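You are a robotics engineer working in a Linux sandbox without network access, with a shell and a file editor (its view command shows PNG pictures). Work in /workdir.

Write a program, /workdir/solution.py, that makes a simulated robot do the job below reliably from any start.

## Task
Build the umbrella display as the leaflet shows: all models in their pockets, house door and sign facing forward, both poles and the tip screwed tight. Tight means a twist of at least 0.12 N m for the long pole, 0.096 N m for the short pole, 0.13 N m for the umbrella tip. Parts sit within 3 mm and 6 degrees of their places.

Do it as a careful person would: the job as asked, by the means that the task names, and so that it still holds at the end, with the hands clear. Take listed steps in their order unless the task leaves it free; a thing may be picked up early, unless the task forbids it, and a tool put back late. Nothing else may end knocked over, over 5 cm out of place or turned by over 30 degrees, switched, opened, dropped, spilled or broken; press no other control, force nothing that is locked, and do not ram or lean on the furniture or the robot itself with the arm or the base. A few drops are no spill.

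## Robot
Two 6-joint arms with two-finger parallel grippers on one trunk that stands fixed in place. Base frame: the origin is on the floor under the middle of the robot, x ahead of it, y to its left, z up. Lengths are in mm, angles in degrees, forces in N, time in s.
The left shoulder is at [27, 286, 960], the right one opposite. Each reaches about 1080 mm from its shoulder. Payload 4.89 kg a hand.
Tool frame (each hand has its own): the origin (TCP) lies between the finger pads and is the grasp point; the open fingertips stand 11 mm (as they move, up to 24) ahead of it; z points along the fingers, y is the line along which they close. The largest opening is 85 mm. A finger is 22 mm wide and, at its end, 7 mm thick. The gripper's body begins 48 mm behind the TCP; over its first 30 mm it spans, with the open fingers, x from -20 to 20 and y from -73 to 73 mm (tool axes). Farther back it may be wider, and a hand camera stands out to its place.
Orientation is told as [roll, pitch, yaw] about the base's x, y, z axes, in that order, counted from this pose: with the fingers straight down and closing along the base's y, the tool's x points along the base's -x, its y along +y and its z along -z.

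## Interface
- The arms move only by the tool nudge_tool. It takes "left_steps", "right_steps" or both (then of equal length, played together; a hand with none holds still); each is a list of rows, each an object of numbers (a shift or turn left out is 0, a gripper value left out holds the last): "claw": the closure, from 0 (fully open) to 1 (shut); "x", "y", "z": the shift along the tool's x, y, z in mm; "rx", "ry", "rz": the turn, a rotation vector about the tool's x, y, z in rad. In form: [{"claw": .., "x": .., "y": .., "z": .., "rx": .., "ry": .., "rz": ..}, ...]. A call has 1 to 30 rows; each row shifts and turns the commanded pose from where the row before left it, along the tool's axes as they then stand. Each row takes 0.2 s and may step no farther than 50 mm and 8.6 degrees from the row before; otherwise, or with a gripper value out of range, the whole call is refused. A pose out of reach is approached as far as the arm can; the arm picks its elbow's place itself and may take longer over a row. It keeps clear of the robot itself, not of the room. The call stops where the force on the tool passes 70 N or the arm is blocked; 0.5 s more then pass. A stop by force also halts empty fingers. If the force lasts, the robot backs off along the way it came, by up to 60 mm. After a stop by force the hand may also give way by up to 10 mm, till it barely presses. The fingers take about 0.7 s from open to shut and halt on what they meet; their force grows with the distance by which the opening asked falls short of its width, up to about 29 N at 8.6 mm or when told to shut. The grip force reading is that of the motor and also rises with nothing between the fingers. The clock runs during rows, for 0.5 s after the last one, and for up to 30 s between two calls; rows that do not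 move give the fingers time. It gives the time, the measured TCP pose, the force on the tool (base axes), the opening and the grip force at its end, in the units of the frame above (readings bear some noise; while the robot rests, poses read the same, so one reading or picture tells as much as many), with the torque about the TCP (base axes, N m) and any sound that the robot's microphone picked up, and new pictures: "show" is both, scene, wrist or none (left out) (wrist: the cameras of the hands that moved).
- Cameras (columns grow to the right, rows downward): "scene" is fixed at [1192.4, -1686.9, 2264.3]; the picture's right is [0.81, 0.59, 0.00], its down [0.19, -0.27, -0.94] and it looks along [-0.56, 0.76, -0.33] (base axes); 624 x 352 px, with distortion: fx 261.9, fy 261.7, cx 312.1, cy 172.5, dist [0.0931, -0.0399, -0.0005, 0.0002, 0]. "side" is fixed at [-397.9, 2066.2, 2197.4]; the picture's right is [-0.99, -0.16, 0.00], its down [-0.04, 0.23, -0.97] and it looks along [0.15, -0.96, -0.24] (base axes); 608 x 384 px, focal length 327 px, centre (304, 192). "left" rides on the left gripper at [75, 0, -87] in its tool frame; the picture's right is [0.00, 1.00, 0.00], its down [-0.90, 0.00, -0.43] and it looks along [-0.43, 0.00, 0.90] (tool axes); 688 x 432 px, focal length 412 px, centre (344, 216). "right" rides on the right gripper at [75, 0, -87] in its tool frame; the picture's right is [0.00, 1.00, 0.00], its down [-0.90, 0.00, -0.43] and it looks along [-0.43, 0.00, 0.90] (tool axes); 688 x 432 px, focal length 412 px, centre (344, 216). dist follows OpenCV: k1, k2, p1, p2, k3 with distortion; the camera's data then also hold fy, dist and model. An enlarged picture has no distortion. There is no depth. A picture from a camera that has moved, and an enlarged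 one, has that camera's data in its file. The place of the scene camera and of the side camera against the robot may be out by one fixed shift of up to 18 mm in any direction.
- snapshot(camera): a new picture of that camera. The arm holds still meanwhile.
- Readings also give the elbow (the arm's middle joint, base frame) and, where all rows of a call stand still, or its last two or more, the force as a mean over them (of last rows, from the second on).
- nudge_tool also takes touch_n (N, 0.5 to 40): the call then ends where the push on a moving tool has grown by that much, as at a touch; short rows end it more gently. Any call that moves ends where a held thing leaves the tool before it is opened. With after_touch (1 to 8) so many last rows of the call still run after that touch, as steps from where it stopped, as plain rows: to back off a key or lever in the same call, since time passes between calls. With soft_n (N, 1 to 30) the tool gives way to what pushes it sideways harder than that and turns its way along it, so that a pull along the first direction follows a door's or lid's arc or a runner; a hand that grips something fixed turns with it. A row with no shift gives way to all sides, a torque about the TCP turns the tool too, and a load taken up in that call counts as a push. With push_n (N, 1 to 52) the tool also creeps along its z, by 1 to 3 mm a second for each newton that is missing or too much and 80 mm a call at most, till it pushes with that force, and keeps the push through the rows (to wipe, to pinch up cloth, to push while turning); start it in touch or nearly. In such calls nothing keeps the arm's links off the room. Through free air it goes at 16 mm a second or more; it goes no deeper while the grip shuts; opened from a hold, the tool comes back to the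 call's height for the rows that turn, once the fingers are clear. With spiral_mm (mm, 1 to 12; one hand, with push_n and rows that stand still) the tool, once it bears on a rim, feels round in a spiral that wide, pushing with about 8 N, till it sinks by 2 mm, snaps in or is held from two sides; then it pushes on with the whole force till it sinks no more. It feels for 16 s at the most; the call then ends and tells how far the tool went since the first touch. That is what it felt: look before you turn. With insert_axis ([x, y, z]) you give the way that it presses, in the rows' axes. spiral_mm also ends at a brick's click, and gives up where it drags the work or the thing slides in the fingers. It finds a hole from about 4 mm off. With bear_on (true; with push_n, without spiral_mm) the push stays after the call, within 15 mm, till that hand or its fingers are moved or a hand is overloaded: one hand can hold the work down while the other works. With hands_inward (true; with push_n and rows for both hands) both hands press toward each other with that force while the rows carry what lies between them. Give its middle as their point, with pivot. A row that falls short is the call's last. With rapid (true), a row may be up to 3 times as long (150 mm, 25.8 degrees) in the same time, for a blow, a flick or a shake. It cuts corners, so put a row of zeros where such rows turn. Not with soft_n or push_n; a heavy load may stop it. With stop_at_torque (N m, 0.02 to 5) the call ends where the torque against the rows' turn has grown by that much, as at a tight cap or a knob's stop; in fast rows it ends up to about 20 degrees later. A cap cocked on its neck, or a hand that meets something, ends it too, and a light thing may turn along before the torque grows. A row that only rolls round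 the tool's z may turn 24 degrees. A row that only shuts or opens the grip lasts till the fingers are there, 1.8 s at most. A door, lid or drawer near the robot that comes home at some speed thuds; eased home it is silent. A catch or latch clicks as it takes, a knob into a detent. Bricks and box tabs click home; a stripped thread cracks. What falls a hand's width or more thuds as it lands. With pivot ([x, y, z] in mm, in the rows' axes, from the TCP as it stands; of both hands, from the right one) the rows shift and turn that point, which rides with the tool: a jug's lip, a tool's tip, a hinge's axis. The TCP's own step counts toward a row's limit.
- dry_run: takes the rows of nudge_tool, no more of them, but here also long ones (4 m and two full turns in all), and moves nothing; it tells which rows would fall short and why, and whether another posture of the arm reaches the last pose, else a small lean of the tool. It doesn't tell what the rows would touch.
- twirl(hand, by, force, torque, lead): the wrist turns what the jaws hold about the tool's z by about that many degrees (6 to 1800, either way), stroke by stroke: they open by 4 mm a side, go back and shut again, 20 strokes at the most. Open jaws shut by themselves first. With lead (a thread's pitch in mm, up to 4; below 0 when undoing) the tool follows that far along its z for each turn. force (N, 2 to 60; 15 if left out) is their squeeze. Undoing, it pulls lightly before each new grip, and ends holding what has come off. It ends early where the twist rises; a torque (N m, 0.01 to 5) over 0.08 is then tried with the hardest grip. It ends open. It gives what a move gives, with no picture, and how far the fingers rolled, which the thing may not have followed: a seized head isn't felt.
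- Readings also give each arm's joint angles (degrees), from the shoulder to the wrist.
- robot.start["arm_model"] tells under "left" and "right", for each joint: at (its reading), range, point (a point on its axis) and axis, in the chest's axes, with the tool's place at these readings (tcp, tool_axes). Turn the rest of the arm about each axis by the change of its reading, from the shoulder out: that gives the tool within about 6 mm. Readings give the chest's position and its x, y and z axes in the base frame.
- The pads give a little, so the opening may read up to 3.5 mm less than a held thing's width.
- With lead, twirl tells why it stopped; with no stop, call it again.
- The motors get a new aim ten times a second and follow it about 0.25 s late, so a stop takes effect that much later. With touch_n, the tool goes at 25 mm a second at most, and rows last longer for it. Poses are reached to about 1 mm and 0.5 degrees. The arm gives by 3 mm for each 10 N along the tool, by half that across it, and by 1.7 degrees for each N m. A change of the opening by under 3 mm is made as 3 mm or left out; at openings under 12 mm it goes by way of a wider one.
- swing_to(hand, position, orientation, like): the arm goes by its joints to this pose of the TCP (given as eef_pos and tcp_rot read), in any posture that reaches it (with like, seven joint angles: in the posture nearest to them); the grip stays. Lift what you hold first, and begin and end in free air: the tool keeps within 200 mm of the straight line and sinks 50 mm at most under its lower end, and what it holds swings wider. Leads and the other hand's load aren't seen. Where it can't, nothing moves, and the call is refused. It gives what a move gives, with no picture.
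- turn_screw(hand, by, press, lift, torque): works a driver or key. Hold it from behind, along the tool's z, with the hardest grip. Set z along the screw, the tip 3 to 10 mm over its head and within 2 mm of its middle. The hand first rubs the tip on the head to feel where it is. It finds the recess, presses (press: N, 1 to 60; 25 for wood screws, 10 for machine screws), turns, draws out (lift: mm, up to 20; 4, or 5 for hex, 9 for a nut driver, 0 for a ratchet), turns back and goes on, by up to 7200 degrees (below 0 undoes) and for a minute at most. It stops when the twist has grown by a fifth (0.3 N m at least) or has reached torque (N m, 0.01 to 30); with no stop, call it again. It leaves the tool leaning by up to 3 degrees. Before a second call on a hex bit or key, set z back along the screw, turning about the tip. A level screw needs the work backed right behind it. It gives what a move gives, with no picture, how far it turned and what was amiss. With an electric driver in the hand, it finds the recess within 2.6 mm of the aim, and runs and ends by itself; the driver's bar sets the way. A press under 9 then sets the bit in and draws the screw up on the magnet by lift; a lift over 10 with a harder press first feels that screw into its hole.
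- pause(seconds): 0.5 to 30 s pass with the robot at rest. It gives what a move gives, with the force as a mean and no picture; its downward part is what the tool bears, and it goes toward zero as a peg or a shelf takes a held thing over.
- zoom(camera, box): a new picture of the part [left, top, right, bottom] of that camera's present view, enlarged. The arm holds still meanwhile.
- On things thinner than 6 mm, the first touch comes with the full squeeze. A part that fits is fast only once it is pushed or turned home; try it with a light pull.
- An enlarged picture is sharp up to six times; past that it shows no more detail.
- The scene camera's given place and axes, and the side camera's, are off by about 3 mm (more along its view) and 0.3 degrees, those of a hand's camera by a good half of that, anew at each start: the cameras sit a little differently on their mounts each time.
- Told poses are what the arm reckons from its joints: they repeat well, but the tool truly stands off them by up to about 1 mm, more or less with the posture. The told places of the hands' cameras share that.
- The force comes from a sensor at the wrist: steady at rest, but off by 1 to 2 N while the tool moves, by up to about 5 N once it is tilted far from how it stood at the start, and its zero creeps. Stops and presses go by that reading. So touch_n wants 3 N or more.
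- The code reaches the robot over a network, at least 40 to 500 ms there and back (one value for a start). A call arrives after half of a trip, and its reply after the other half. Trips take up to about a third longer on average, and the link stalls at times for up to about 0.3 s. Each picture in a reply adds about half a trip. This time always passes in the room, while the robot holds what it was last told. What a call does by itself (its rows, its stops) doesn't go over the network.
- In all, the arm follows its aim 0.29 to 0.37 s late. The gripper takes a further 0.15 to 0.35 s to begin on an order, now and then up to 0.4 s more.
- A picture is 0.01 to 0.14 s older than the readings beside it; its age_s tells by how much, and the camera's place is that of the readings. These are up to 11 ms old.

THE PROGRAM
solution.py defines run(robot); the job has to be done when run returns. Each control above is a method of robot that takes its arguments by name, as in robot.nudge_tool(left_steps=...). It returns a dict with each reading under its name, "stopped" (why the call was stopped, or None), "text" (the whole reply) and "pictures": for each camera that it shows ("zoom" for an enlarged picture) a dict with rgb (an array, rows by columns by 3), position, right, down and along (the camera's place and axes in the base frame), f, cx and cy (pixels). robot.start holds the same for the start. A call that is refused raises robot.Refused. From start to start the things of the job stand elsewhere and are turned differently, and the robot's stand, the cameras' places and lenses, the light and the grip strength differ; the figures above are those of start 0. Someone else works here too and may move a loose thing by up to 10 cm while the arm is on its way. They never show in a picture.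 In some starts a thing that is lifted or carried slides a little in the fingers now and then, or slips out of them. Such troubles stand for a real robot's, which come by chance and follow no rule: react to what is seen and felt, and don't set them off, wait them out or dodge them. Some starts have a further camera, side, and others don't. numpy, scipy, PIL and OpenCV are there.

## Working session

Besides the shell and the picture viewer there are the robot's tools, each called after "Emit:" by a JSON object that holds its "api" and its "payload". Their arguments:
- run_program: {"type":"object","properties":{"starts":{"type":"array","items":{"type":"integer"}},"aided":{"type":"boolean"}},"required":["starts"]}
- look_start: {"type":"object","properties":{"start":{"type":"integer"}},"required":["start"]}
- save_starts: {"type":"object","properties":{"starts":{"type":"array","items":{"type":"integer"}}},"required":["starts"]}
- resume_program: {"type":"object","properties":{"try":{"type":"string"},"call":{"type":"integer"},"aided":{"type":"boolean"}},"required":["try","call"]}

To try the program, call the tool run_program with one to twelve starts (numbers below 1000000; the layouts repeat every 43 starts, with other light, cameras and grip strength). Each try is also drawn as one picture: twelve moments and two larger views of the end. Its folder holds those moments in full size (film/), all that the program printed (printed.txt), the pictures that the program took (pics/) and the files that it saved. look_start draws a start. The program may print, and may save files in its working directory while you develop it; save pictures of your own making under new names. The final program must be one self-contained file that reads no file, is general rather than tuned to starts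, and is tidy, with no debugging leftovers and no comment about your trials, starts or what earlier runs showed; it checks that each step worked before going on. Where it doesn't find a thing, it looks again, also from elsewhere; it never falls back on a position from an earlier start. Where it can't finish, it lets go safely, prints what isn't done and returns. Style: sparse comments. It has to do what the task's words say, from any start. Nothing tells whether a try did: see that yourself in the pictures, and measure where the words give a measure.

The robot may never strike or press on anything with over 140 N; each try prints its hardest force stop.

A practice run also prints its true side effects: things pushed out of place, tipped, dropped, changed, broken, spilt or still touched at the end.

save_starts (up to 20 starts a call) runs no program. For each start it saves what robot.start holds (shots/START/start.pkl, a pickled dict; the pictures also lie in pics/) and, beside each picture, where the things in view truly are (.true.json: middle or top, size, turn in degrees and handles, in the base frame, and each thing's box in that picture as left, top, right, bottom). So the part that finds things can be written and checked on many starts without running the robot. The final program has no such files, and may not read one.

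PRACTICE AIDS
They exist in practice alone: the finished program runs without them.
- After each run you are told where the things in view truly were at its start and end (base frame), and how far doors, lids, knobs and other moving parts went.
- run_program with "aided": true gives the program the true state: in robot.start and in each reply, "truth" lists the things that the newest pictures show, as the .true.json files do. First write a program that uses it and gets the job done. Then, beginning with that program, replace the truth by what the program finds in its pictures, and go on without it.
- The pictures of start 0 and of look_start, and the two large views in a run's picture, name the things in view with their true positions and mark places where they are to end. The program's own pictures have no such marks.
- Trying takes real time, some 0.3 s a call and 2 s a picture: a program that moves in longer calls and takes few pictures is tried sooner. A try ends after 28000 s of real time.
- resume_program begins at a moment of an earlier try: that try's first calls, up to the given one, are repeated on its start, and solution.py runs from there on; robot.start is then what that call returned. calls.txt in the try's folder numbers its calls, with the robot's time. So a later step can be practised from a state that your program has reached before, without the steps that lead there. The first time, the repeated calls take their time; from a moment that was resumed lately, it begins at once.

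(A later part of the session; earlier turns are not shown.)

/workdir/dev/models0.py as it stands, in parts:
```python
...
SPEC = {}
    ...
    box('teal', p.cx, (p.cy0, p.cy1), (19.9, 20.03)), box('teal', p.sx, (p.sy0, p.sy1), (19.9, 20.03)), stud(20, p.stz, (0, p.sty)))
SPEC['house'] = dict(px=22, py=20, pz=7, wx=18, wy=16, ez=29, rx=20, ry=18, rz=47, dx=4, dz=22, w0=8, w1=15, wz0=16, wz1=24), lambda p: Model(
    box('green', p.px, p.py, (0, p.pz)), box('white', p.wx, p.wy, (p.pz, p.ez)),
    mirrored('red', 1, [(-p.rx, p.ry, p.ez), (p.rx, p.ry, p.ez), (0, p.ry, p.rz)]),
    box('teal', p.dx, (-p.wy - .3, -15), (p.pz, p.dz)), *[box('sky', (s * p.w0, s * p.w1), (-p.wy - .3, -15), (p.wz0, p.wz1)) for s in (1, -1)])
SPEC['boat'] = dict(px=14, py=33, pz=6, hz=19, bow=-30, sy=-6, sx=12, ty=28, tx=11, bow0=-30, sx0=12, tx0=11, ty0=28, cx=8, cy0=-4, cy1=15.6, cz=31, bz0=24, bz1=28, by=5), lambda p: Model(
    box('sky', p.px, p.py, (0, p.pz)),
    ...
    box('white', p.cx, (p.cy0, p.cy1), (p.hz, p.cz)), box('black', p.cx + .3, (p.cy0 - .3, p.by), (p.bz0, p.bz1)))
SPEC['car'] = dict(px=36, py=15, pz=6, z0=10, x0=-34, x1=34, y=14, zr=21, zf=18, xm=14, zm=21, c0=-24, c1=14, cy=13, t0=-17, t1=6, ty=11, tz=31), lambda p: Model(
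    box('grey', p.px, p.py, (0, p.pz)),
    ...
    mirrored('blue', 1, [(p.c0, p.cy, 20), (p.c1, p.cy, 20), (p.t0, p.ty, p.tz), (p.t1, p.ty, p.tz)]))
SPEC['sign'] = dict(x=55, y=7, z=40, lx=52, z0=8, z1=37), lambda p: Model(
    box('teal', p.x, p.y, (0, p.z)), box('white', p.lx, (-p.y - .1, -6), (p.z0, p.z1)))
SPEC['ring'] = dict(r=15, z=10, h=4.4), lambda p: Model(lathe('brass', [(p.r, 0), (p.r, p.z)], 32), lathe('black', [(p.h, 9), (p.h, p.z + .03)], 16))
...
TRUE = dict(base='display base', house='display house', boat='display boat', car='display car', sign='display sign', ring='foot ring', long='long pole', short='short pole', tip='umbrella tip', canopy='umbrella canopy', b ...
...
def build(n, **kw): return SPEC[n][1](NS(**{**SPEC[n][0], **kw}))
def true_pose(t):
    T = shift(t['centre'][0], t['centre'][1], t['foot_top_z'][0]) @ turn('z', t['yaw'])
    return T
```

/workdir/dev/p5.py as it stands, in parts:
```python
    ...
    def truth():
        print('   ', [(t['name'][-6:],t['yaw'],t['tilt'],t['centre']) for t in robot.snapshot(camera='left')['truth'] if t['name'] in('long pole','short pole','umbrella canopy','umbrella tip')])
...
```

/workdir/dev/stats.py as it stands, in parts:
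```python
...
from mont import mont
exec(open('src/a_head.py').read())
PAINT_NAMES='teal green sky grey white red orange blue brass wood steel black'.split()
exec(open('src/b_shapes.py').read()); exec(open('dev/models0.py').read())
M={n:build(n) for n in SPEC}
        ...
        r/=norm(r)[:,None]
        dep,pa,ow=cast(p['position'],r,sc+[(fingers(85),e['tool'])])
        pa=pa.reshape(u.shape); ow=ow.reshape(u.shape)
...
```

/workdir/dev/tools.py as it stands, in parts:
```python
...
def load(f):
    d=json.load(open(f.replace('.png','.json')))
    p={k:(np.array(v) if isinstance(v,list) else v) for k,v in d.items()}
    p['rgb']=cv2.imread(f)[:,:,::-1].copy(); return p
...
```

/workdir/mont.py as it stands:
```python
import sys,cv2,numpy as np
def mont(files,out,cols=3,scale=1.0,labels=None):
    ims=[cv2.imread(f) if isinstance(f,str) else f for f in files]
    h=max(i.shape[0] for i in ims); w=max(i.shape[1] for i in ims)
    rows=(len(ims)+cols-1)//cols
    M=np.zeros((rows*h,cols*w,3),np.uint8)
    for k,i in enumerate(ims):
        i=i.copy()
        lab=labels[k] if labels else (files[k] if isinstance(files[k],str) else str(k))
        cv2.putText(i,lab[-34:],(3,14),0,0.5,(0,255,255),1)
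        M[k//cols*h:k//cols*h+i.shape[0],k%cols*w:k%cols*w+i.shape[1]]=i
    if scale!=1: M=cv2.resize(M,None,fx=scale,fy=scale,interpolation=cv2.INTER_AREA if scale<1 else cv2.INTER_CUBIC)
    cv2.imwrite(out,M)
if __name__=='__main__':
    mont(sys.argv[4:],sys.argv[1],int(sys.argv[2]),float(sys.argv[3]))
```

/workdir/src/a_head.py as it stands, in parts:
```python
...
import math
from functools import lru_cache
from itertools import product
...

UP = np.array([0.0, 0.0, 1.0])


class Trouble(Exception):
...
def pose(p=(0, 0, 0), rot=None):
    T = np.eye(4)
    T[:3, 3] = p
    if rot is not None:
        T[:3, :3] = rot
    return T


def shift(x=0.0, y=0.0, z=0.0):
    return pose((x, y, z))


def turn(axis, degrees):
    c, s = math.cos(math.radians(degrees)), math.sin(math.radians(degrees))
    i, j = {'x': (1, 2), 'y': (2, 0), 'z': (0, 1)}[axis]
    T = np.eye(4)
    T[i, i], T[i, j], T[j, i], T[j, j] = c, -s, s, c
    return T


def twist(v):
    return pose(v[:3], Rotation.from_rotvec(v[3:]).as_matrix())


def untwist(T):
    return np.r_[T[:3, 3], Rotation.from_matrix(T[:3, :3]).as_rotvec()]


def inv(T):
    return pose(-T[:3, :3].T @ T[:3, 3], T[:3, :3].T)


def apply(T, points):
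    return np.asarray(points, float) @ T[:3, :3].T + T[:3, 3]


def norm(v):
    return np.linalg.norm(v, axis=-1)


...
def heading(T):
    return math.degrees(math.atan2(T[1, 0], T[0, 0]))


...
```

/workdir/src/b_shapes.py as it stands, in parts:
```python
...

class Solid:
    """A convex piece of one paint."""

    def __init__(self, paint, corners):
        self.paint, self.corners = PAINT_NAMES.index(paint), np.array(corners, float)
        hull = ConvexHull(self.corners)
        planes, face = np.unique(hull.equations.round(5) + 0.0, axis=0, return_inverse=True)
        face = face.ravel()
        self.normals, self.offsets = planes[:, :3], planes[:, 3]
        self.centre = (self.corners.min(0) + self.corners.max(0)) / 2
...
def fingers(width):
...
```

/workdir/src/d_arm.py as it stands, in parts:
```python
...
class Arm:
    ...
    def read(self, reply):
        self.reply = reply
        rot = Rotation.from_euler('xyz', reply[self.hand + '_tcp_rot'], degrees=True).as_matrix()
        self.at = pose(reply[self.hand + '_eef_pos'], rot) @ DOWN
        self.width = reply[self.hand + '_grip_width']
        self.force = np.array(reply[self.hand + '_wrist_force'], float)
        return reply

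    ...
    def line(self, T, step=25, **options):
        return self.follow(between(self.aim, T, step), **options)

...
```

View /workdir/pics/m.png

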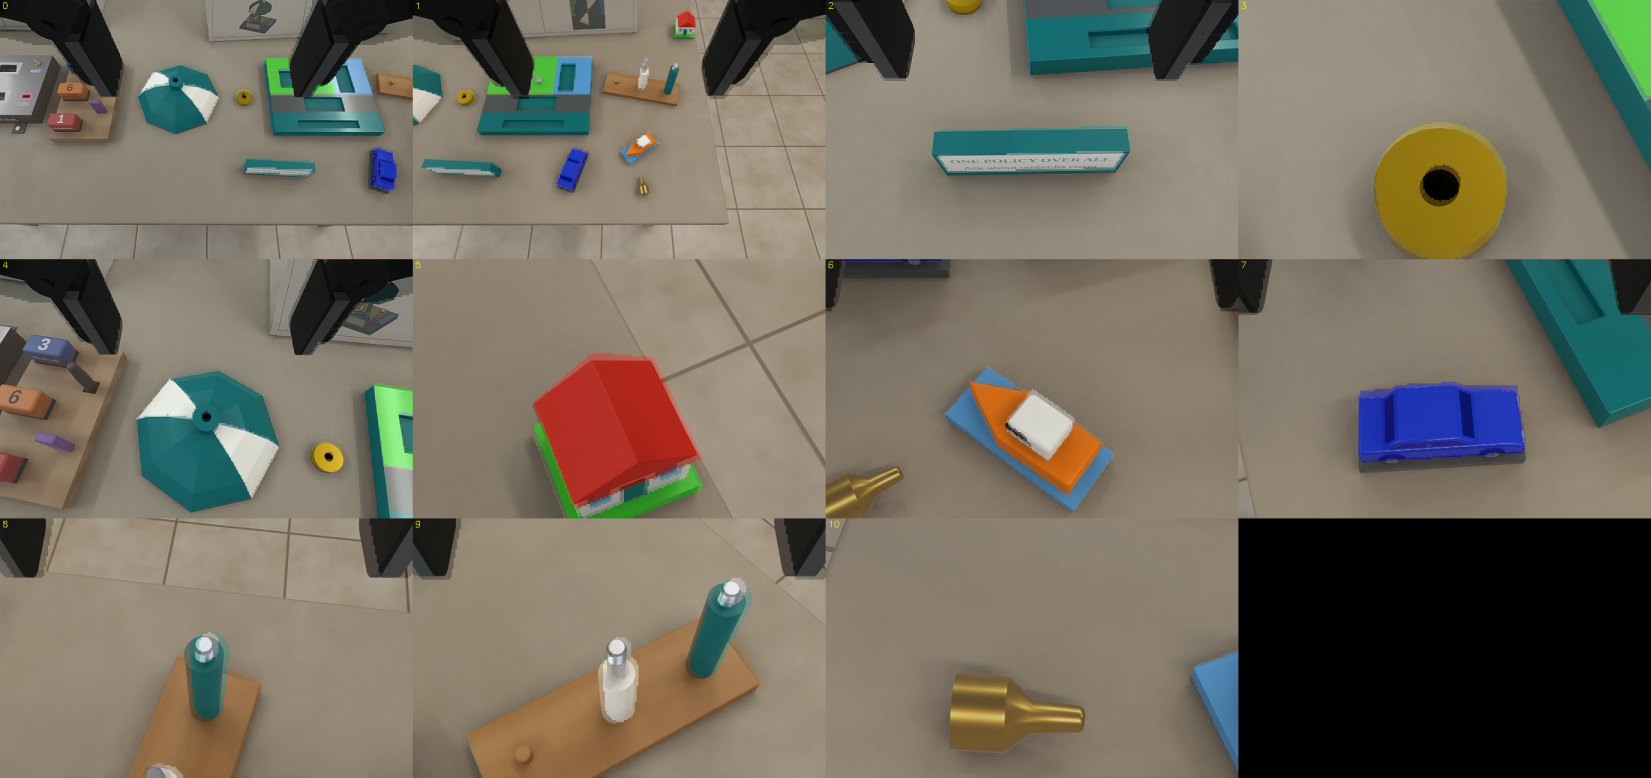

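```bash
cd /workdir; python - <<'E'
import pickle,numpy as np,cv2
C=pickle.load(open('dev/colours.pkl','rb'))
N='teal green sky grey white red orange blue brass wood steel black none'.split()
tint=np.array([1.08,1,.87])
im=np.full((800,1600,3),255,np.uint8)
COL=np.array([[0,128,128],[0,200,0],[100,180,255],[60,60,60],[255,0,255],[255,0,0],[255,128,0],[0,0,255],[200,190,0],[130,70,30],[200,200,220],[0,0,0],[170,170,170]])
for c,x in C.items():
    y=(x*tint).astype(np.float32)
    h=cv2.cvtColor(y[None],cv2.COLOR_RGB2HSV)[0]
    hh=(h[:,0]+40)%360-40
    q=lambda a:np.percentile(a,[2,10,50,90,98]).round(2).tolist()
    print('%7s %6d'%(N[c],len(x)),'H',np.percentile(hh,[2,10,50,90,98]).round().tolist(),'S',q(h[:,1].astype(float)),'V',q(h[:,2].astype(float)))
    if c in (10,11): continue
    for k in np.random.permutation(len(x))[:2500]:
        cv2.circle(im,(int((hh[k]+40)*3),int(800-h[k,1]*790)),1,COL[c][::-1].tolist(),-1)
        cv2.circle(im,(int(1090+h[k,2]*220),int(800-h[k,1]*790)),1,COL[c][::-1].tolist(),-1)
cv2.imwrite('pics/m.png',im)
E
```

```text
   none  53321 H [29.0, 32.0, 36.0, 39.0, 51.0] S [0.09, 0.15, 0.2, 0.24, 0.38] V [0.52, 0.82, 1.07, 1.26, 1.57]
   teal  12265 H [161.0, 176.0, 184.0, 187.0, 190.0] S [0.16, 0.31, 0.51, 0.65, 0.75] V [0.29, 0.4, 0.61, 0.8, 1.06]
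  green   5556 H [72.0, 82.0, 89.0, 91.0, 93.0] S [0.19, 0.34, 0.43, 0.45, 0.46] V [0.57, 0.91, 1.08, 1.26, 1.54]
    sky   3268 H [202.0, 204.0, 206.0, 209.0, 212.0] S [0.13, 0.3, 0.52, 0.57, 0.59] V [0.57, 0.88, 1.18, 1.41, 1.71]
   grey   4098 H [-13.0, 25.0, 229.0, 267.0, 301.0] S [0.01, 0.02, 0.04, 0.08, 0.14] V [0.34, 0.46, 0.54, 0.78, 1.33]
  white   4618 H [28.0, 32.0, 37.0, 53.0, 249.0] S [0.02, 0.06, 0.13, 0.21, 0.27] V [0.77, 0.94, 1.41, 1.73, 1.84]
    red   2383 H [8.0, 9.0, 10.0, 12.0, 31.0] S [0.19, 0.55, 0.64, 0.7, 0.74] V [0.57, 0.78, 1.03, 1.32, 1.46]
 orange   1159 H [15.0, 20.0, 22.0, 24.0, 29.0] S [0.34, 0.67, 0.8, 0.84, 0.86] V [0.58, 0.78, 1.26, 1.49, 1.59]
   blue   2589 H [32.0, 219.0, 222.0, 226.0, 239.0] S [0.07, 0.23, 0.57, 0.68, 0.72] V [0.23, 0.44, 0.99, 1.16, 1.36]
  brass   2157 H [35.0, 38.0, 40.0, 43.0, 47.0] S [0.45, 0.68, 0.78, 0.85, 0.88] V [0.46, 0.57, 0.77, 1.3, 1.84]
   wood   6057 H [28.0, 28.0, 30.0, 31.0, 33.0] S [0.39, 0.43, 0.48, 0.52, 0.56] V [0.59, 0.78, 0.98, 1.14, 1.25]
  steel   1054 H [9.0, 29.0, 39.0, 199.0, 273.0] S [0.01, 0.02, 0.08, 0.24, 0.39] V [0.5, 0.57, 0.81, 1.47, 2.04]
  black    274 H [16.0, 27.0, 36.0, 184.0, 191.0] S [0.22, 0.39, 0.82, 0.96, 0.98] V [0.01, 0.05, 0.16, 0.31, 0.38]
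```

View /workdir/pics/m.png

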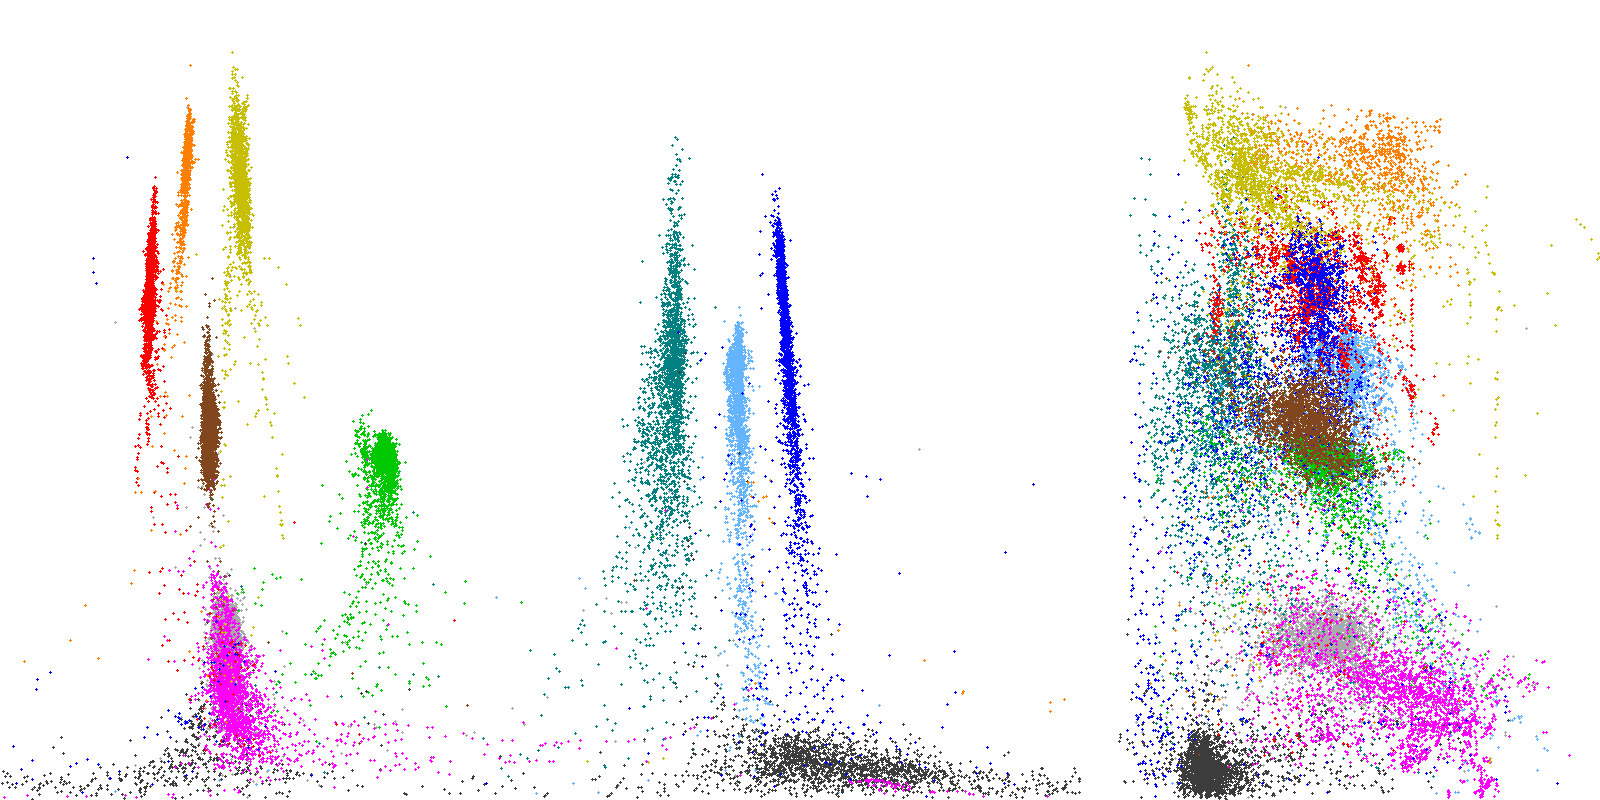

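```bash
cd /workdir; python - <<'E'
s=open('src/b_shapes.py').read()
s=s.replace('''class Solid:
''','''ANY = (-999, 999)
PAINTS = {  # ranges of hue, of saturation and of brightness against the table
    'teal': ((152, 195), (0.17, 9), (0.1, 9)), 'green': ((62, 108), (0.2, 9), (0.2, 9)),
    'sky': ((197, 214), (0.13, 9), (0.2, 9)), 'blue': ((215, 248), (0.2, 9), (0.15, 9)),
    'red': ((-12, 15), (0.35, 9), (0.2, 9)), 'orange': ((16, 29), (0.6, 9), (0.2, 9)),
    'wood': ((23, 35), (0.35, 0.63), (0.3, 9)), 'brass': ((33, 62), (0.5, 9), (0.15, 9)),
    'white': (ANY, (-9, 0.3), (0.68, 9)), 'grey': (ANY, (-9, 0.16), (-9, 0.95)),
    'steel': (ANY, (-9, 0.35), ANY), 'black': (ANY, ANY, (-9, 0.42))}
PAINT_NAMES = list(PAINTS)


class Solid:
''',1)
open('src/b_shapes.py','w').write(s)
s=open('src/a_head.py').read()
s=s.replace("UP = np.array([0.0, 0.0, 1.0])\n","UP = np.array([0.0, 0.0, 1.0])\nTABLE = 740.0\n")
open('src/a_head.py','w').write(s)
E
cat > src/c_vision.py <<'E'


# ---------------------------------------------------------------- pictures

TABLE_TINT = np.array([1.08, 1.0, 0.87])
SIDE = 2  # pixels from an edge to where the paints on its two sides are read


def band(values, span, soft):
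    return np.clip(np.minimum(values - span[0], span[1] - values) / soft + 0.5, 0, 1)


class View:
    def __init__(self, picture, arm):
        axes = Rotation.from_matrix(np.column_stack([picture[k] for k in ('right', 'down', 'along')])).as_matrix()
        self.told = pose(picture['position'], axes)
        self.f, self.middle = picture['f'], np.array([picture['cx'], picture['cy']]) - 0.5
        self.rgb, self.arm, self.tool = picture['rgb'], arm, arm.at
        self.size = np.array(self.rgb.shape[1::-1])
        self.fingers = (fingers(round(min(arm.width, 85))), arm.at)

    @property
    def lens(self):
        return self.told @ self.arm.lens_fix

    @cached_property
    def colour(self):
        return cv2.GaussianBlur((self.rgb * (TABLE_TINT / self.arm.table_colour)).astype(np.float32), (0, 0), 0.7)

    @cached_property
    def paints(self):
        """For each paint, how well each pixel fits it, from 0 to 1."""
        hue, saturation, value = cv2.split(cv2.cvtColor(self.colour, cv2.COLOR_RGB2HSV))
        hue[hue > 320] -= 360
        return np.array([band(hue, h, 4) * band(saturation, s, 0.08) * band(value, v, 0.15)
                         for h, s, v in PAINTS.values()], np.float16)

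    @cached_property
    def contrast(self):
        slope = np.dstack([cv2.Sobel(self.colour, -1, *d) for d in ((0, 1), (1, 0))])
        slope = norm(slope) / 4
        return cv2.dilate(slope / (slope + 0.12), np.ones((3, 3)))

    def project(self, points):
        p = apply(inv(self.lens), points)
        return p[..., :2] / np.maximum(p[..., 2:], 1) * self.f + self.middle

    def rays(self, pixels):
        d = np.column_stack([(pixels - self.middle) / self.f, np.ones(len(pixels))]) @ self.lens[:3, :3].T
        return d / norm(d)[:, None]

    def cast(self, pixels, scene):
        return cast(self.lens[:3, 3], self.rays(pixels), [*scene, self.fingers])

    def on_level(self, pixel, z):
        eye, ray = self.lens[:3, 3], self.rays(np.array([pixel]))[0]
        return eye + ray * (z - eye[2]) / min(ray[2], -1e-6)

    def scale(self, point):
        """Pixels to the millimetre."""
        return self.f / max(apply(inv(self.lens), point)[2], 1)

    def inside(self, pixels, margin=0):
        return np.all((pixels >= margin) & (pixels <= self.size - 1 - margin), axis=-1)

    def index(self, pixels):
        p = np.clip(np.rint(pixels), 0, self.size - 1).astype(int)
        return p[..., 1], p[..., 0]


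def outline(view, own, others):
    """Points on the visible edges of own, their normals in the picture and the paints on both sides."""
    eye, ends = view.lens[:3, 3], []
    for model, T in own:
        a, _, n1, n2 = model.edges.transpose(1, 0, 2)
        look = apply(inv(T), eye) - a
        front1, front2 = (look * n1).sum(1) > 0, (look * n2).sum(1) > 0
        ends.append(apply(T, model.edges[(front1 != front2) | (front1 & ((n1 * n2).sum(1) < 0.75)), :2]))
    ends = np.vstack(ends)
    along = np.diff(view.project(ends), axis=1)[:, 0]
    length = np.clip(norm(along), 1e-6, 700)
    total = np.cumsum(length)
    at = np.arange(1, total[-1], np.clip(total[-1] / 700, 2, 12))
    i = np.searchsorted(total, at)
    points = ends[i, 1] + (ends[i, 0] - ends[i, 1]) * ((total[i] - at) / length[i])[:, None]
    normals = along[i, ::-1] * (1, -1) / np.maximum(norm(along[i]), 1e-6)[:, None]
    pixels = view.project(points)
    seen = np.flatnonzero(view.inside(pixels, 4))
    seen = seen[view.cast(pixels[seen], own + others)[0] > norm(points[seen] - eye) - 0.25]
    points, normals, pixels = points[seen], normals[seen], pixels[seen]
    sides = [view.cast(pixels + s * normals, own + others) for s in (-SIDE, SIDE)]
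    free = np.all([owner != len(own + others) for _, _, owner in sides], axis=0)
    return points[free], normals[free], np.array([paint[free] for _, paint, _ in sides])


def trace(view, own, others, reach):
    """Outline points, their normals, where the picture has that edge along each normal, and how clearly."""
    points, normals, paints = outline(view, own, others)
    reach = max(reach * view.scale(apply(own[0][1], own[0][0].centre)), 1.5)
    distinct = paints[0] != paints[1]
    if not len(points):
        return points, normals, np.zeros(0), np.zeros(0), distinct
    pixels, k = view.project(points), 2 * SIDE
    steps = np.arange(-round(2 * reach) - k, round(2 * reach) + k + 1) / 2
    grid = (pixels[:, None] + steps[:, None] * normals[:, None]).astype(np.float32)
    colours = cv2.remap(view.colour, grid, None, cv2.INTER_LINEAR, borderMode=cv2.BORDER_REPLICATE)
    slope = np.pad(norm(colours[:, 4:] - colours[:, :-4]), ((0, 0), (2, 2)))
    before, here, after = slope[:, k - 1:-k - 1], slope[:, k:-k], slope[:, k + 1:1 - k]
    rows, columns = view.index(grid)
    match = np.ones_like(here)
    for paint, near, far in ((paints[0], np.s_[:, :-2 * k], np.s_[:, 2 * k:]), (paints[1], np.s_[:, 2 * k:], np.s_[:, :-2 * k])):
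        like = view.paints[paint[:, None], rows, columns].astype(np.float32)
        match *= np.where(paint[:, None] >= 0, 0.15 + 0.85 * like[near], 1)
        match *= np.where(((paint >= 0) & distinct)[:, None], 1 - 0.6 * like[far], 1)
    clear = here ** 2 / (here ** 2 + 0.08 ** 2) * match * (here > before) * (here >= after)
    i, j = np.arange(len(points)), (clear * (1 - 0.5 * (steps[k:-k] / (reach + 0.5)) ** 2)).argmax(1)
    bend = np.minimum(before[i, j] - 2 * here[i, j] + after[i, j], -1e-6)
    offset = steps[k:-k][j] + np.clip((before[i, j] - after[i, j]) / bend / 4, -0.3, 0.3)
    weight = clear[i, j] * np.where(distinct, 1, 0.5 * (reach < 4))
    return points, normals, (pixels * normals).sum(1) + offset, weight, distinct


def align(views, own, others, frame, spread, reaches=(4, 2, 1, 0.6), arm=None):
    """The rigid move that lays own on its edges in the views; spread is its likely size along and about
    the axes of frame (mm, degrees). With arm, the mounting of that arm's camera is solved for as well."""
    stiffness = 1 / np.r_[spread[:3], np.radians(spread[3:]), [2.5] * 3, [0.006] * 3] ** 2
    state = np.r_[np.zeros(6), untwist(arm.lens_fix) if arm else np.zeros(6)]
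    move = np.eye(4)
    for reach in reaches:
        traces = [trace(view, [(model, move @ T) for model, T in own], others, reach) for view in views]
        traces = [(view, apply(inv(move), t[0]), *t[1:4]) for view, t in zip(views, traces) if len(t[0]) > 8]
        for _ in range(4):
            H, g = np.diag(stiffness), -stiffness * state
            for view, points, normals, target, weight in traces:
                world = apply(move, points)
                p = apply(inv(view.lens), world)
                size = p[:, 2] / view.f
                error = (target - (view.project(world) * normals).sum(1)) * size
                across = np.column_stack([normals, -(normals * p[:, :2]).sum(1) / p[:, 2]])
                local = across @ view.lens[:3, :3].T @ frame[:3, :3]
                J = np.hstack([local, np.cross(apply(inv(frame), world) - state[:3], local), -across, -np.cross(p, across)])
                J[:, 6:] *= view.arm is arm
                w = weight / (1 + (error / np.maximum(reach / 3, 0.5 * size)) ** 2) ** 2 / (0.2 ** 2 + (0.4 * size) ** 2)
                w = w * min(1, 60 / len(w))
                H, g = H + J.T @ (w[:, None] * J), g + J.T @ (w * error)
            state = state + np.linalg.solve(H, g)
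            move = frame @ twist(state[:6]) @ inv(frame)
            if arm:
                arm.lens_fix = twist(state[6:])
    return move


def window(view, model, T, cells):
    """A square grid of pixels round the model."""
    centre = apply(T, model.centre)
    step = 2.3 * model.radius * view.scale(centre) / cells
    grid = np.dstack(np.meshgrid(*[np.arange(cells) - (cells - 1) / 2] * 2)).reshape(-1, 2)
    return view.project(centre) + grid * step, step


def agreement(views, model, T, others):
    """How well the views bear out the model at T, from 0 to 1, and how many views' worth of it they show."""
    colour, found, sought, shown = np.zeros((2, len(PAINTS))), 0.0, 1e-6, 0.0
    for view in views:
        pixels, _ = window(view, model, T, 56)
        whole = (cast(view.lens[:3, 3], view.rays(pixels), [(model, T)])[2] == 0).sum()
        pixels = pixels[view.inside(pixels)]
        _, paint, owner = view.cast(pixels, [(model, T)] + others)
        pixels, paint = pixels[owner == 0], paint[owner == 0]
        if len(pixels) < 0.15 * whole + 1:
            continue
        shown += len(pixels) / whole
        colour += [np.bincount(paint, w, len(PAINTS)) for w in (view.paints[(paint, *view.index(pixels))], None)]
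        points, normals, target, weight, distinct = trace(view, [(model, T)], others, 1.2)
        near = abs(target - (view.project(points) * normals).sum(1)) < 0.7 + 0.5 * view.scale(apply(T, model.centre))
        found += (near & (weight > 0.12) & distinct).sum()
        sought += distinct.sum()
    share = np.sqrt(colour[1])
    return (colour[0] / np.maximum(share, 1)).sum() / max(share.sum(), 1) * found / sought, shown
E
sed -i 's/^from functools import lru_cache/from functools import cached_property, lru_cache/' src/a_head.py
cat > dev/lib.py <<'E'
import pickle,glob,sys,time
sys.path.insert(0,'.')
from mont import mont
from types import SimpleNamespace as NS
for _f in ('src/a_head.py','src/b_shapes.py','src/c_vision.py','dev/models0.py'): exec(open(_f).read())
np.set_printoptions(precision=2,suppress=True,linewidth=200)
FILES=sorted(glob.glob('runs/01[56]_start*/data.pkl'),key=lambda f:int(f.split('start')[1].split('/')[0]))
def loadrun(f):
    d=pickle.load(open(f,'rb')); arms={}
    for h in('left','right'):
        arms[h]=NS(hand=h,lens_fix=np.eye(4),table_colour=np.median(np.vstack([e['pic']['rgb'][:300].reshape(-1,3) for e in d['data'] if e['tag']=='survey' and e['hand']==h]),0))
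    V={}
    for e in d['data']:
        a=arms[e['hand']]; a.at=e['tool']; a.width=e['width']
        V.setdefault(e['tag'],[]).append(View(e['pic'],a))
    return NS(arms=arms,views=V,truth=d['truth'],start=d['start'],name=f.split('/')[1][4:])
def draw(view,own,others,reach=1.0,k=1):
    im=cv2.resize(view.rgb[:,:,::-1].copy(),None,fx=k,fy=k,interpolation=cv2.INTER_CUBIC)
    p,n,t,w,d=trace(view,own,others,reach); u=view.project(p); q=u+n*(t-(u*n).sum(1))[:,None]
    for a,b,ww,dd in zip(u,q,w,d):
        cv2.circle(im,tuple(np.rint((a+.5)*k-.5).astype(int)),1 if k>1 else 0,(0,255,255) if dd else (255,255,0),-1)
        if ww>.12: cv2.line(im,tuple(np.rint((a+.5)*k-.5).astype(int)),tuple(np.rint((b+.5)*k-.5).astype(int)),(255,0,255),1)
    return im[::-1,::-1]
E
cat > dev/dims.py <<'E'
exec(open('dev/lib.py').read())
import json,os
RUNS=[loadrun(f) for f in FILES]
P=json.load(open('dev/dims.json')) if os.path.exists('dev/dims.json') else {}
def params(n): return {**SPEC[n][0],**P.get(n,{})}
def calibrate():
    m=build('base',**params('base'))
    for r in RUNS:
        T=true_pose(r.truth['display base']); L,R=r.arms['left'],r.arms['right']
        vs=r.views['base']
        T=align(vs,[(m,T)],[],T,(2,2,.2,.05,.05,1),(4,2,1,.6,.6),L)@T
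        align([v for v in r.views['survey'] if v.arm is R],[(m,T)],[],T,(.01,)*6,(4,2,1,.6),R)
        r.base=T
def refine(n,fixed,rounds=3,reach=(2,1,.6)):
    name=TRUE[n]; items=[]
    for r in RUNS:
        if n=='base': items.append([r.views['base'],r.base,r.arms['left']]); continue
        for tag in ([name] if n!='board' else ['long pole','short pole']):
            if name not in r.truth: continue
            t=r.truth[name]; T=true_pose(t)
            for v in r.views.get(tag,[]):
                if n=='tip' and t['tilt']:
                    m=build(n,**params(n))
                    c=[pose(t['centre'])@turn('z',a)@turn('y',90)@shift(z=-15) for a in range(0,360,10)]
                    T=max(c,key=lambda T:agreement([v],m,T,[])[0])
                items.append([[v],T,None])
    for it in range(rounds):
        p=params(n); free=[k for k in p if k not in fixed]; m=build(n,**p)
        dm=[(build(n,**{**p,k:p[k]+.01}).corners-m.corners)/.01 for k in free]
        idx=np.array([[np.argmin(norm(m.corners-e[0])),np.argmin(norm(m.corners-e[1]))] for e in m.edges])
        own=np.concatenate([[k]*len(s.edges) for k,s in enumerate(m.solids)]); off=np.cumsum([0]+[len(s.corners) for s in m.solids])
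        idx=np.array([[off[k]+np.argmin(norm(m.solids[k].corners-e[j])) for j in(0,1)] for k,e in zip(own,m.edges)])
        H=np.eye(len(free))/3**2; g=np.zeros(len(free)); errs=[]; qs=[]
        for item in items:
            vs,T,arm=item
            sp=(2,2,1.5,.4,.4,2) if arm is None else (2,2,.2,.05,.05,1)
            if n=='tip': sp=(2,2,1.5,3,3,5)
            F=pose(T[:3,3]); T=align(vs,[(m,T)],[],F,sp,(3,1.5,.8) if it==0 else (1,.6),arm)@T; item[1]=T
            Js=[];es=[];ws=[]
            for v in vs:
                pts,nr,tg,w,di=trace(v,[(m,T)],[],reach[min(it,len(reach)-1)])
                if len(pts)<9: continue
                pc=apply(inv(v.lens),pts); size=pc[:,2]/v.f; e=(tg-(v.project(pts)*nr).sum(1))*size
                ac=np.column_stack([nr,-(nr*pc[:,:2]).sum(1)/pc[:,2]]); lo=ac@v.lens[:3,:3].T@T[:3,:3]; pl=apply(inv(T),pts)
                a,b=m.edges[:,0],m.edges[:,1]; tt=np.clip(((pl[:,None]-a)*(b-a)).sum(2)/((b-a)**2).sum(1),0,1)
                k=norm(a+tt[...,None]*(b-a)-pl[:,None]).argmin(1); t=tt[np.arange(len(k)),k][:,None]
                Jd=np.array([((d[idx[k,0]]*(1-t)+d[idx[k,1]]*t)*lo).sum(1) for d in dm]).T
                Js.append(np.hstack([Jd,lo,np.cross(pl,lo),-ac,-np.cross(pc,ac)])); es.append(e)
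                ws.append(w/(1+(e/(reach[min(it,len(reach)-1)]/2))**2)**2/.2**2*min(1,100/len(w)))
            if not Js: continue
            J=np.vstack(Js);e=np.concatenate(es);w=np.concatenate(ws); errs.append(e[w>.2*w.max()])
            A=J.T@(w[:,None]*J); bb=J.T@(w*e); nf=len(free)
            A[nf:,nf:]+=np.diag(1/np.r_[sp[:3],np.radians(sp[3:]),[2.5 if arm else 1e-3]*3,[.006 if arm else 1e-6]*3]**2)
            S=np.linalg.inv(A[nf:,nf:]); H+=A[:nf,:nf]-A[:nf,nf:]@S@A[nf:,:nf]; g+=bb[:nf]-A[:nf,nf:]@S@bb[nf:]
            if it==rounds-1: qs.append(agreement(vs,m,T,[])[0])
        d=np.linalg.solve(H,g); P[n]={k:round(p[k]+x,2) for k,x in zip(free,d)}; sd=np.sqrt(np.diag(np.linalg.inv(H)))
    print(n,'rms %.2f'%np.concatenate(errs).std(),' '.join('%s=%.2f%s'%(k,P[n][k],'?' if s>.3 else '') for k,s in zip(free,sd)),'| q',np.percentile(qs,[0,25,50,100]))
    return [draw(it[0][-1],[(m,it[1])],[]) for it in items[3::7]]
if __name__=='__main__':
    t=time.time(); calibrate(); print(time.time()-t); ims=[]
    FIX=dict(base=[],house=['px','py'],boat=['px','py'],car=['px','py'],sign=['x','y'],ring=['r'],long=['t'],short=['t'],tip=['z3'],canopy=['w','hz'],board=['x','y'])
    for n in sys.argv[1:]:
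        ims+=refine(n,FIX[n],5,(2,1.5,1,.6))[:3]
        if n=='base':
            calibrate()
            for r in RUNS: print(r.name,'L',untwist(r.arms['left'].lens_fix)*[1,1,1,57.3,57.3,57.3],'base',r.base[:3,3]-true_pose(r.truth['display base'])[:3,3],round(heading(r.base),2))
    json.dump(P,open('dev/dims.json','w')); mont(ims,'pics/m.png',3,.8)
E
rm -f dev/dims.json; time python dev/dims.py base
```

```text
6.381608963012695
base rms 0.13 gx=28.28 ry=-6.88 ty=-47.62 hx0=-77.03 hx1=-31.06 hy0=11.02 hy1=52.73 bx0=37.28 bx1=67.24 by0=-0.08 by1=67.58 cx=36.91 cy0=-42.14 cy1=-9.58 sx=55.58 sy0=-77.14 sy1=-62.02 sty=19.90 stz=39.35 | q [0.85 0.89 0.91 0.93]
start0 L [ 0.48 -0.86  2.64 -0.27  0.11  0.17] base [ 0.25 -0.02  0.22] -90.12
start1 L [-0.7   0.87 -4.93  0.08  0.08  0.01] base [ 0.25 -0.18  0.18] -89.94
start2 L [-0.34  0.88 -0.45  0.02 -0.03  0.1 ] base [0.64 0.55 0.2 ] -134.87
start3 L [ 0.21  1.73 -3.11 -0.06 -0.08  0.01] base [0.72 0.   0.35] -90.2
start4 L [-1.56 -0.15  0.25 -0.02 -0.07  0.02] base [ 0.55 -0.02  0.39] -89.96
start6 L [-1.75  1.83 -3.05 -0.01  0.02  0.07] base [ 0.37 -0.8   0.36] -90.1
start7 L [ 0.58  0.43  2.9   0.16 -0.05  0.14] base [-0.45 -0.64  0.31] -90.29
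start9 L [-1.11  1.62 -3.   -0.12  0.17 -0.1 ] base [-0.06  0.27  0.37] -89.87
start16 L [ 0.06 -1.5  -2.07 -0.11  0.1   0.08] base [-0.26  0.52 -0.09] -90.13
start19 L [ 0.39 -1.13 -2.03 -0.04  0.02  0.03] base [-0.53  0.47 -0.1 ] -134.92
start23 L [ 1.07 -1.41 -1.2  -0.11 -0.01 -0.1 ] base [ 0.63 -0.08  0.36] -89.71
start27 L [-0.01  1.31  2.06 -0.09  0.03  0.13] base [1.17 0.02 0.37] -90.02
real	0m20.781s
user	0m24.339s
sys	0m1.551s
```

```bash
cd /workdir; time python dev/dims.py house boat car sign canopy
```

```text
6.235571384429932
house rms 0.07 pz=6.79 wx=17.88 wy=14.86 ez=30.71 rx=19.76 ry=16.87 rz=45.44 dx=4.06 dz=22.67 w0=7.46 w1=14.57 wz0=16.22 wz1=24.69 | q [0.69 0.92 0.97 0.99]
boat rms 0.10 pz=6.83 hz=18.12 bow=-30.35 sy=-5.61 sx=11.87 ty=27.82 tx=10.64 bow0=-30.13 sx0=11.60 tx0=10.54 ty0=27.81 cx=7.65 cy0=-3.74 cy1=15.80 cz=28.81 bz0=22.54 bz1=26.59 by=6.40? | q [0.71 0.76 0.8  0.86]
car rms 0.10 pz=6.80 z0=10.24 x0=-33.90 x1=33.66 y=12.74 zr=19.98 zf=17.66 xm=11.32? zm=21.16 c0=-23.47 c1=14.31 cy=12.02 t0=-17.11 t1=6.03 ty=11.51 tz=29.70 | q [0.45 0.72 0.75 0.82]
sign rms 0.08 z=38.70 lx=53.18 z0=6.22 z1=36.76 | q [0.78 0.89 0.96 1.  ]
canopy rms 0.12 r0=82.07 z0=1.60 r1=64.73 z1=21.47 r2=39.97 z2=36.81 r3=13.13 z3=42.35 hr=12.88 h=4.33 | q [0.89 0.96 0.98 0.99]
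real	0m24.641s
user	0m21.712s
sys	0m2.454s
```

View /workdir/pics/m.png

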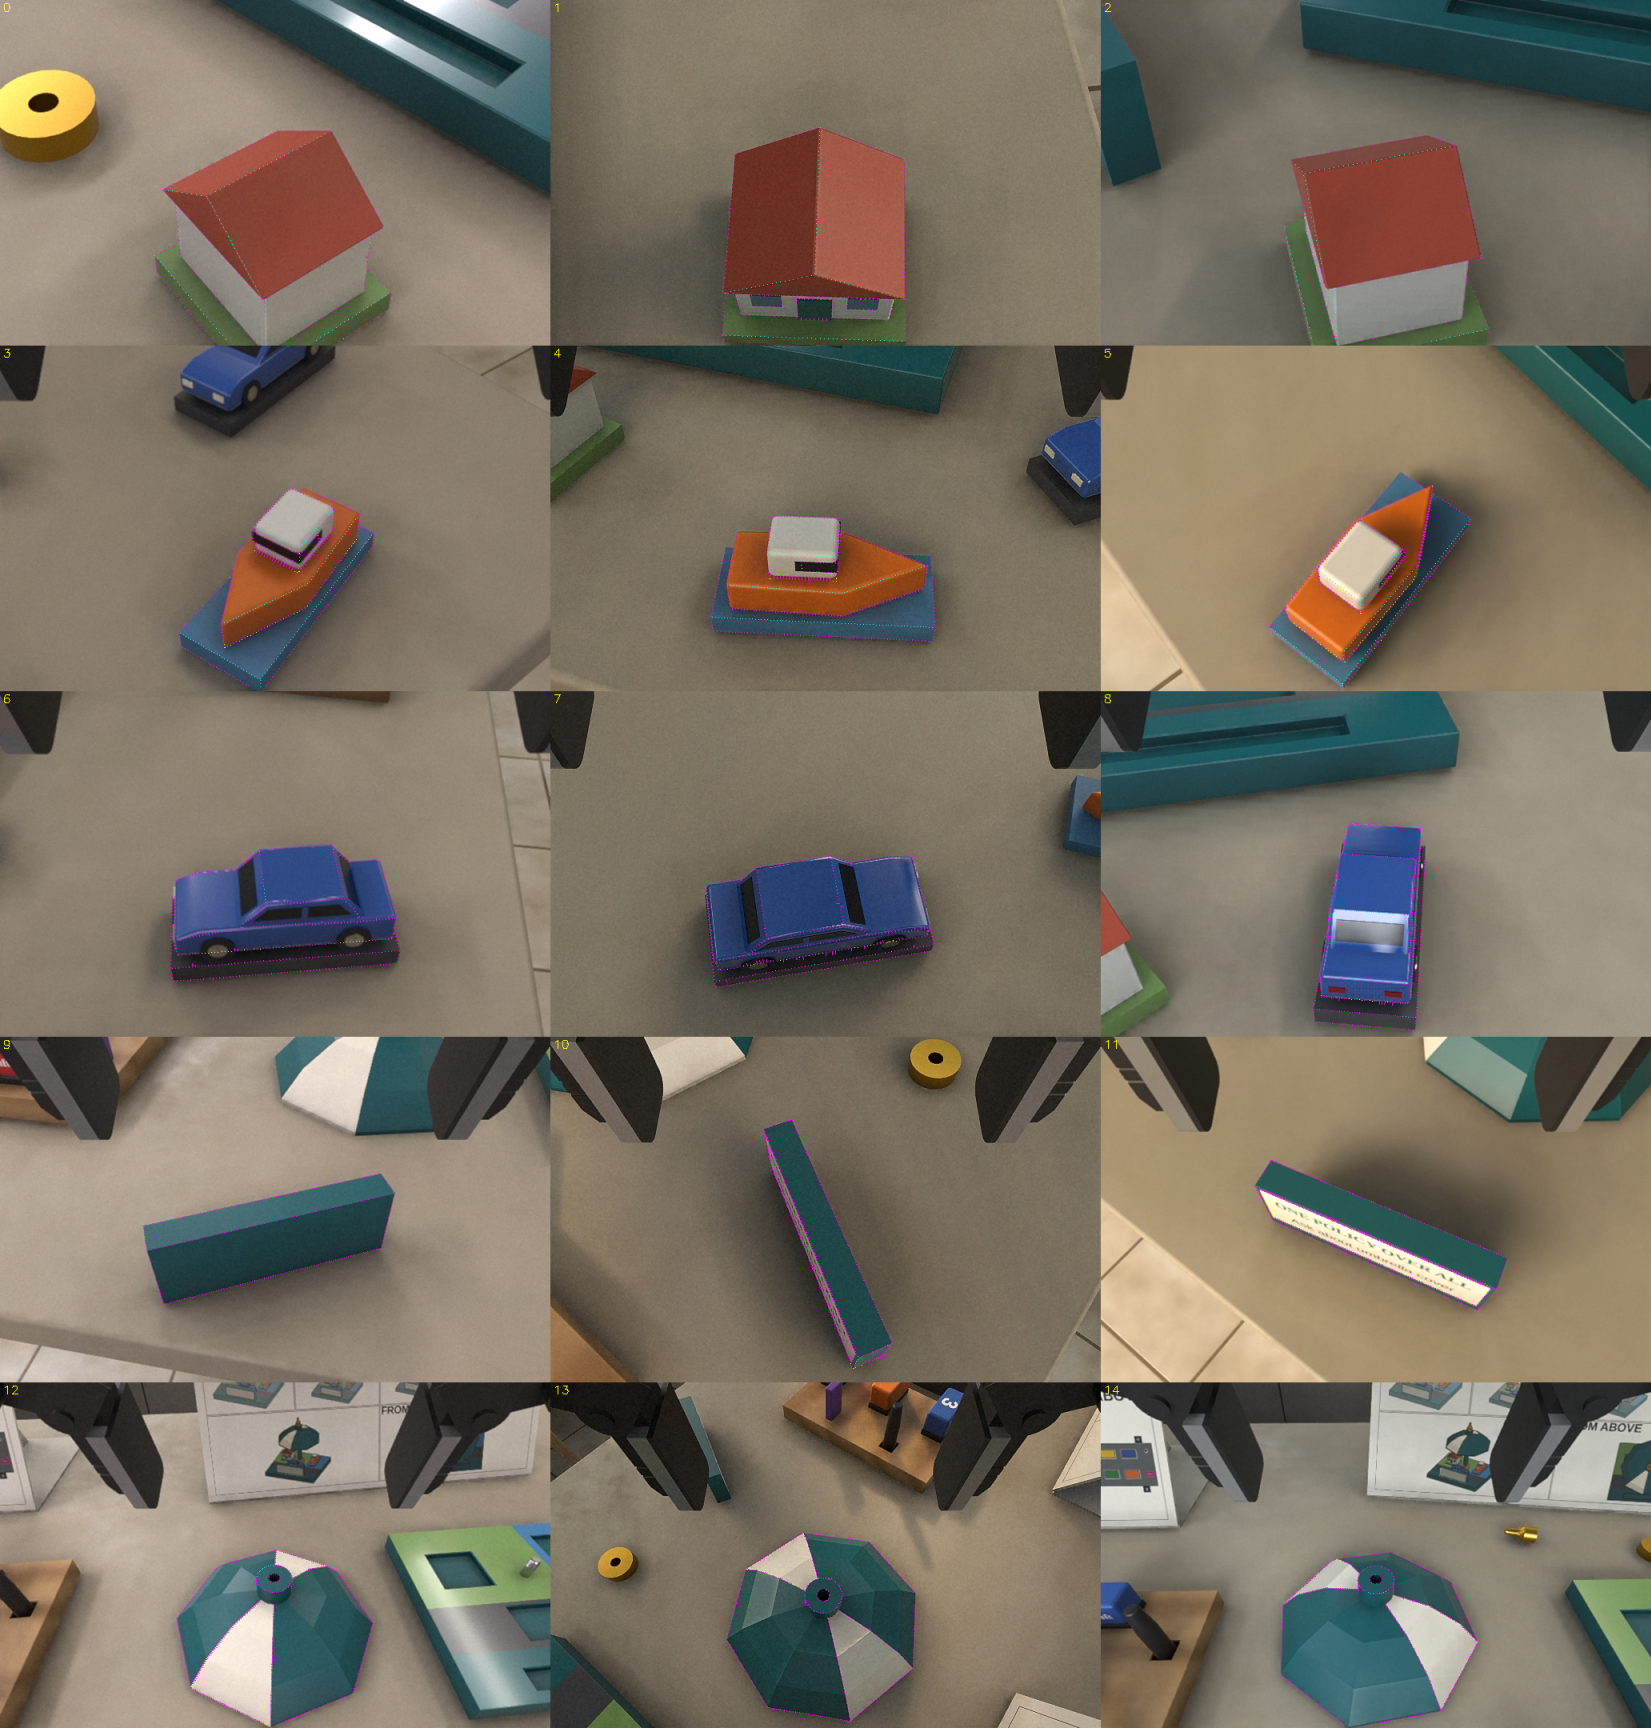

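```bash
cd /workdir; python - <<'E'
s=open('dev/models0.py').read()
s=s.replace("(0, p.pz))","(p.b, p.pz))").replace("dict(px=","dict(b=1, px=").replace("dict(x=55, y=7,","dict(b=1, x=55, y=7,").replace("box('teal', p.x, p.y, (0, p.z))","box('teal', p.x, p.y, (p.b, p.z))")
s=s.replace("py=20, pz=7","py=20, pz=8").replace("py=33, pz=6","py=33, pz=8").replace("py=15, pz=6","py=15, pz=8")
open('dev/models0.py','w').write(s)
s=open('dev/dims.py').read()
s=s.replace("house=['px','py'],boat=['px','py'],car=['px','py'],sign=['x','y'],ring=['r'],long=['t'],short=['t'],tip=['z3'],canopy=['w','hz'],board=['x','y']","house=['pz'],boat=['pz'],car=['pz'],sign=['z'],ring=['z'],long=['t'],short=['t'],tip=['z3'],canopy=['w','hz'],board=['z']")
s=s.replace("            F=pose(T[:3,3]); T=align","            if len(item)<4: item.append(T[2,3])\n            if arm is None and n!='tip':\n                T=T.copy(); T[2,3]=item[3]; sp=(2,2,.4 if vs[0].arm.hand=='left' else 1.,.4,.4,2)\n            F=pose(T[:3,3]); T=align")
s=s.replace("            S=np.linalg.inv","            bb[nf+2]-=(T[2,3]-item[3])/sp[2]**2*(n!='tip')\n            S=np.linalg.inv")
s=s.replace("np.percentile(qs,[0,25,50,100]))","np.percentile(qs,[0,25,50,100]),'dz',np.percentile([i[1][2,3]-i[3] for i in items],[10,50,90]))")
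open('dev/dims.py','w').write(s)
import json
P=json.load(open('dev/dims.json'))
for n,ks in dict(house='ez rz dz wz0 wz1',boat='hz cz bz0 bz1',car='z0 zr zf zm tz',sign='z0 z1').items():
    for k in ks.split(): P[n][k]+=1.2
    P[n].pop('pz',0); P[n].pop('z',0)
json.dump(P,open('dev/dims.json','w'))
E
time python dev/dims.py house boat car sign canopy;  python dev/dims.py ring long short tip board
```

```text
5.626984357833862
5.279155015945435Traceback (most recent call last):
  File "/workdir/dev/dims.py", line 67, in <module>
    ims+=refine(n,FIX[n],5,(2,1.5,1,.6))[:3]
         ~~~~~~^^^^^^^^^^^^^^^^^^^^^^^^^
  File "/workdir/dev/dims.py", line 35, in refine
    vs,T,arm=item
    ^^^^^^^^
ValueError: too many values to unpack (expected 3)

real	0m7.990s
user	0m6.653s
sys	0m1.481s
Traceback (most recent call last):
  File "/workdir/dev/dims.py", line 67, in <module>
    ims+=refine(n,FIX[n],5,(2,1.5,1,.6))[:3]
         ~~~~~~^^^^^^^^^^^^^^^^^^^^^^^^^
  File "/workdir/dev/dims.py", line 35, in refine
    vs,T,arm=item
    ^^^^^^^^
ValueError: too many values to unpack (expected 3)
```

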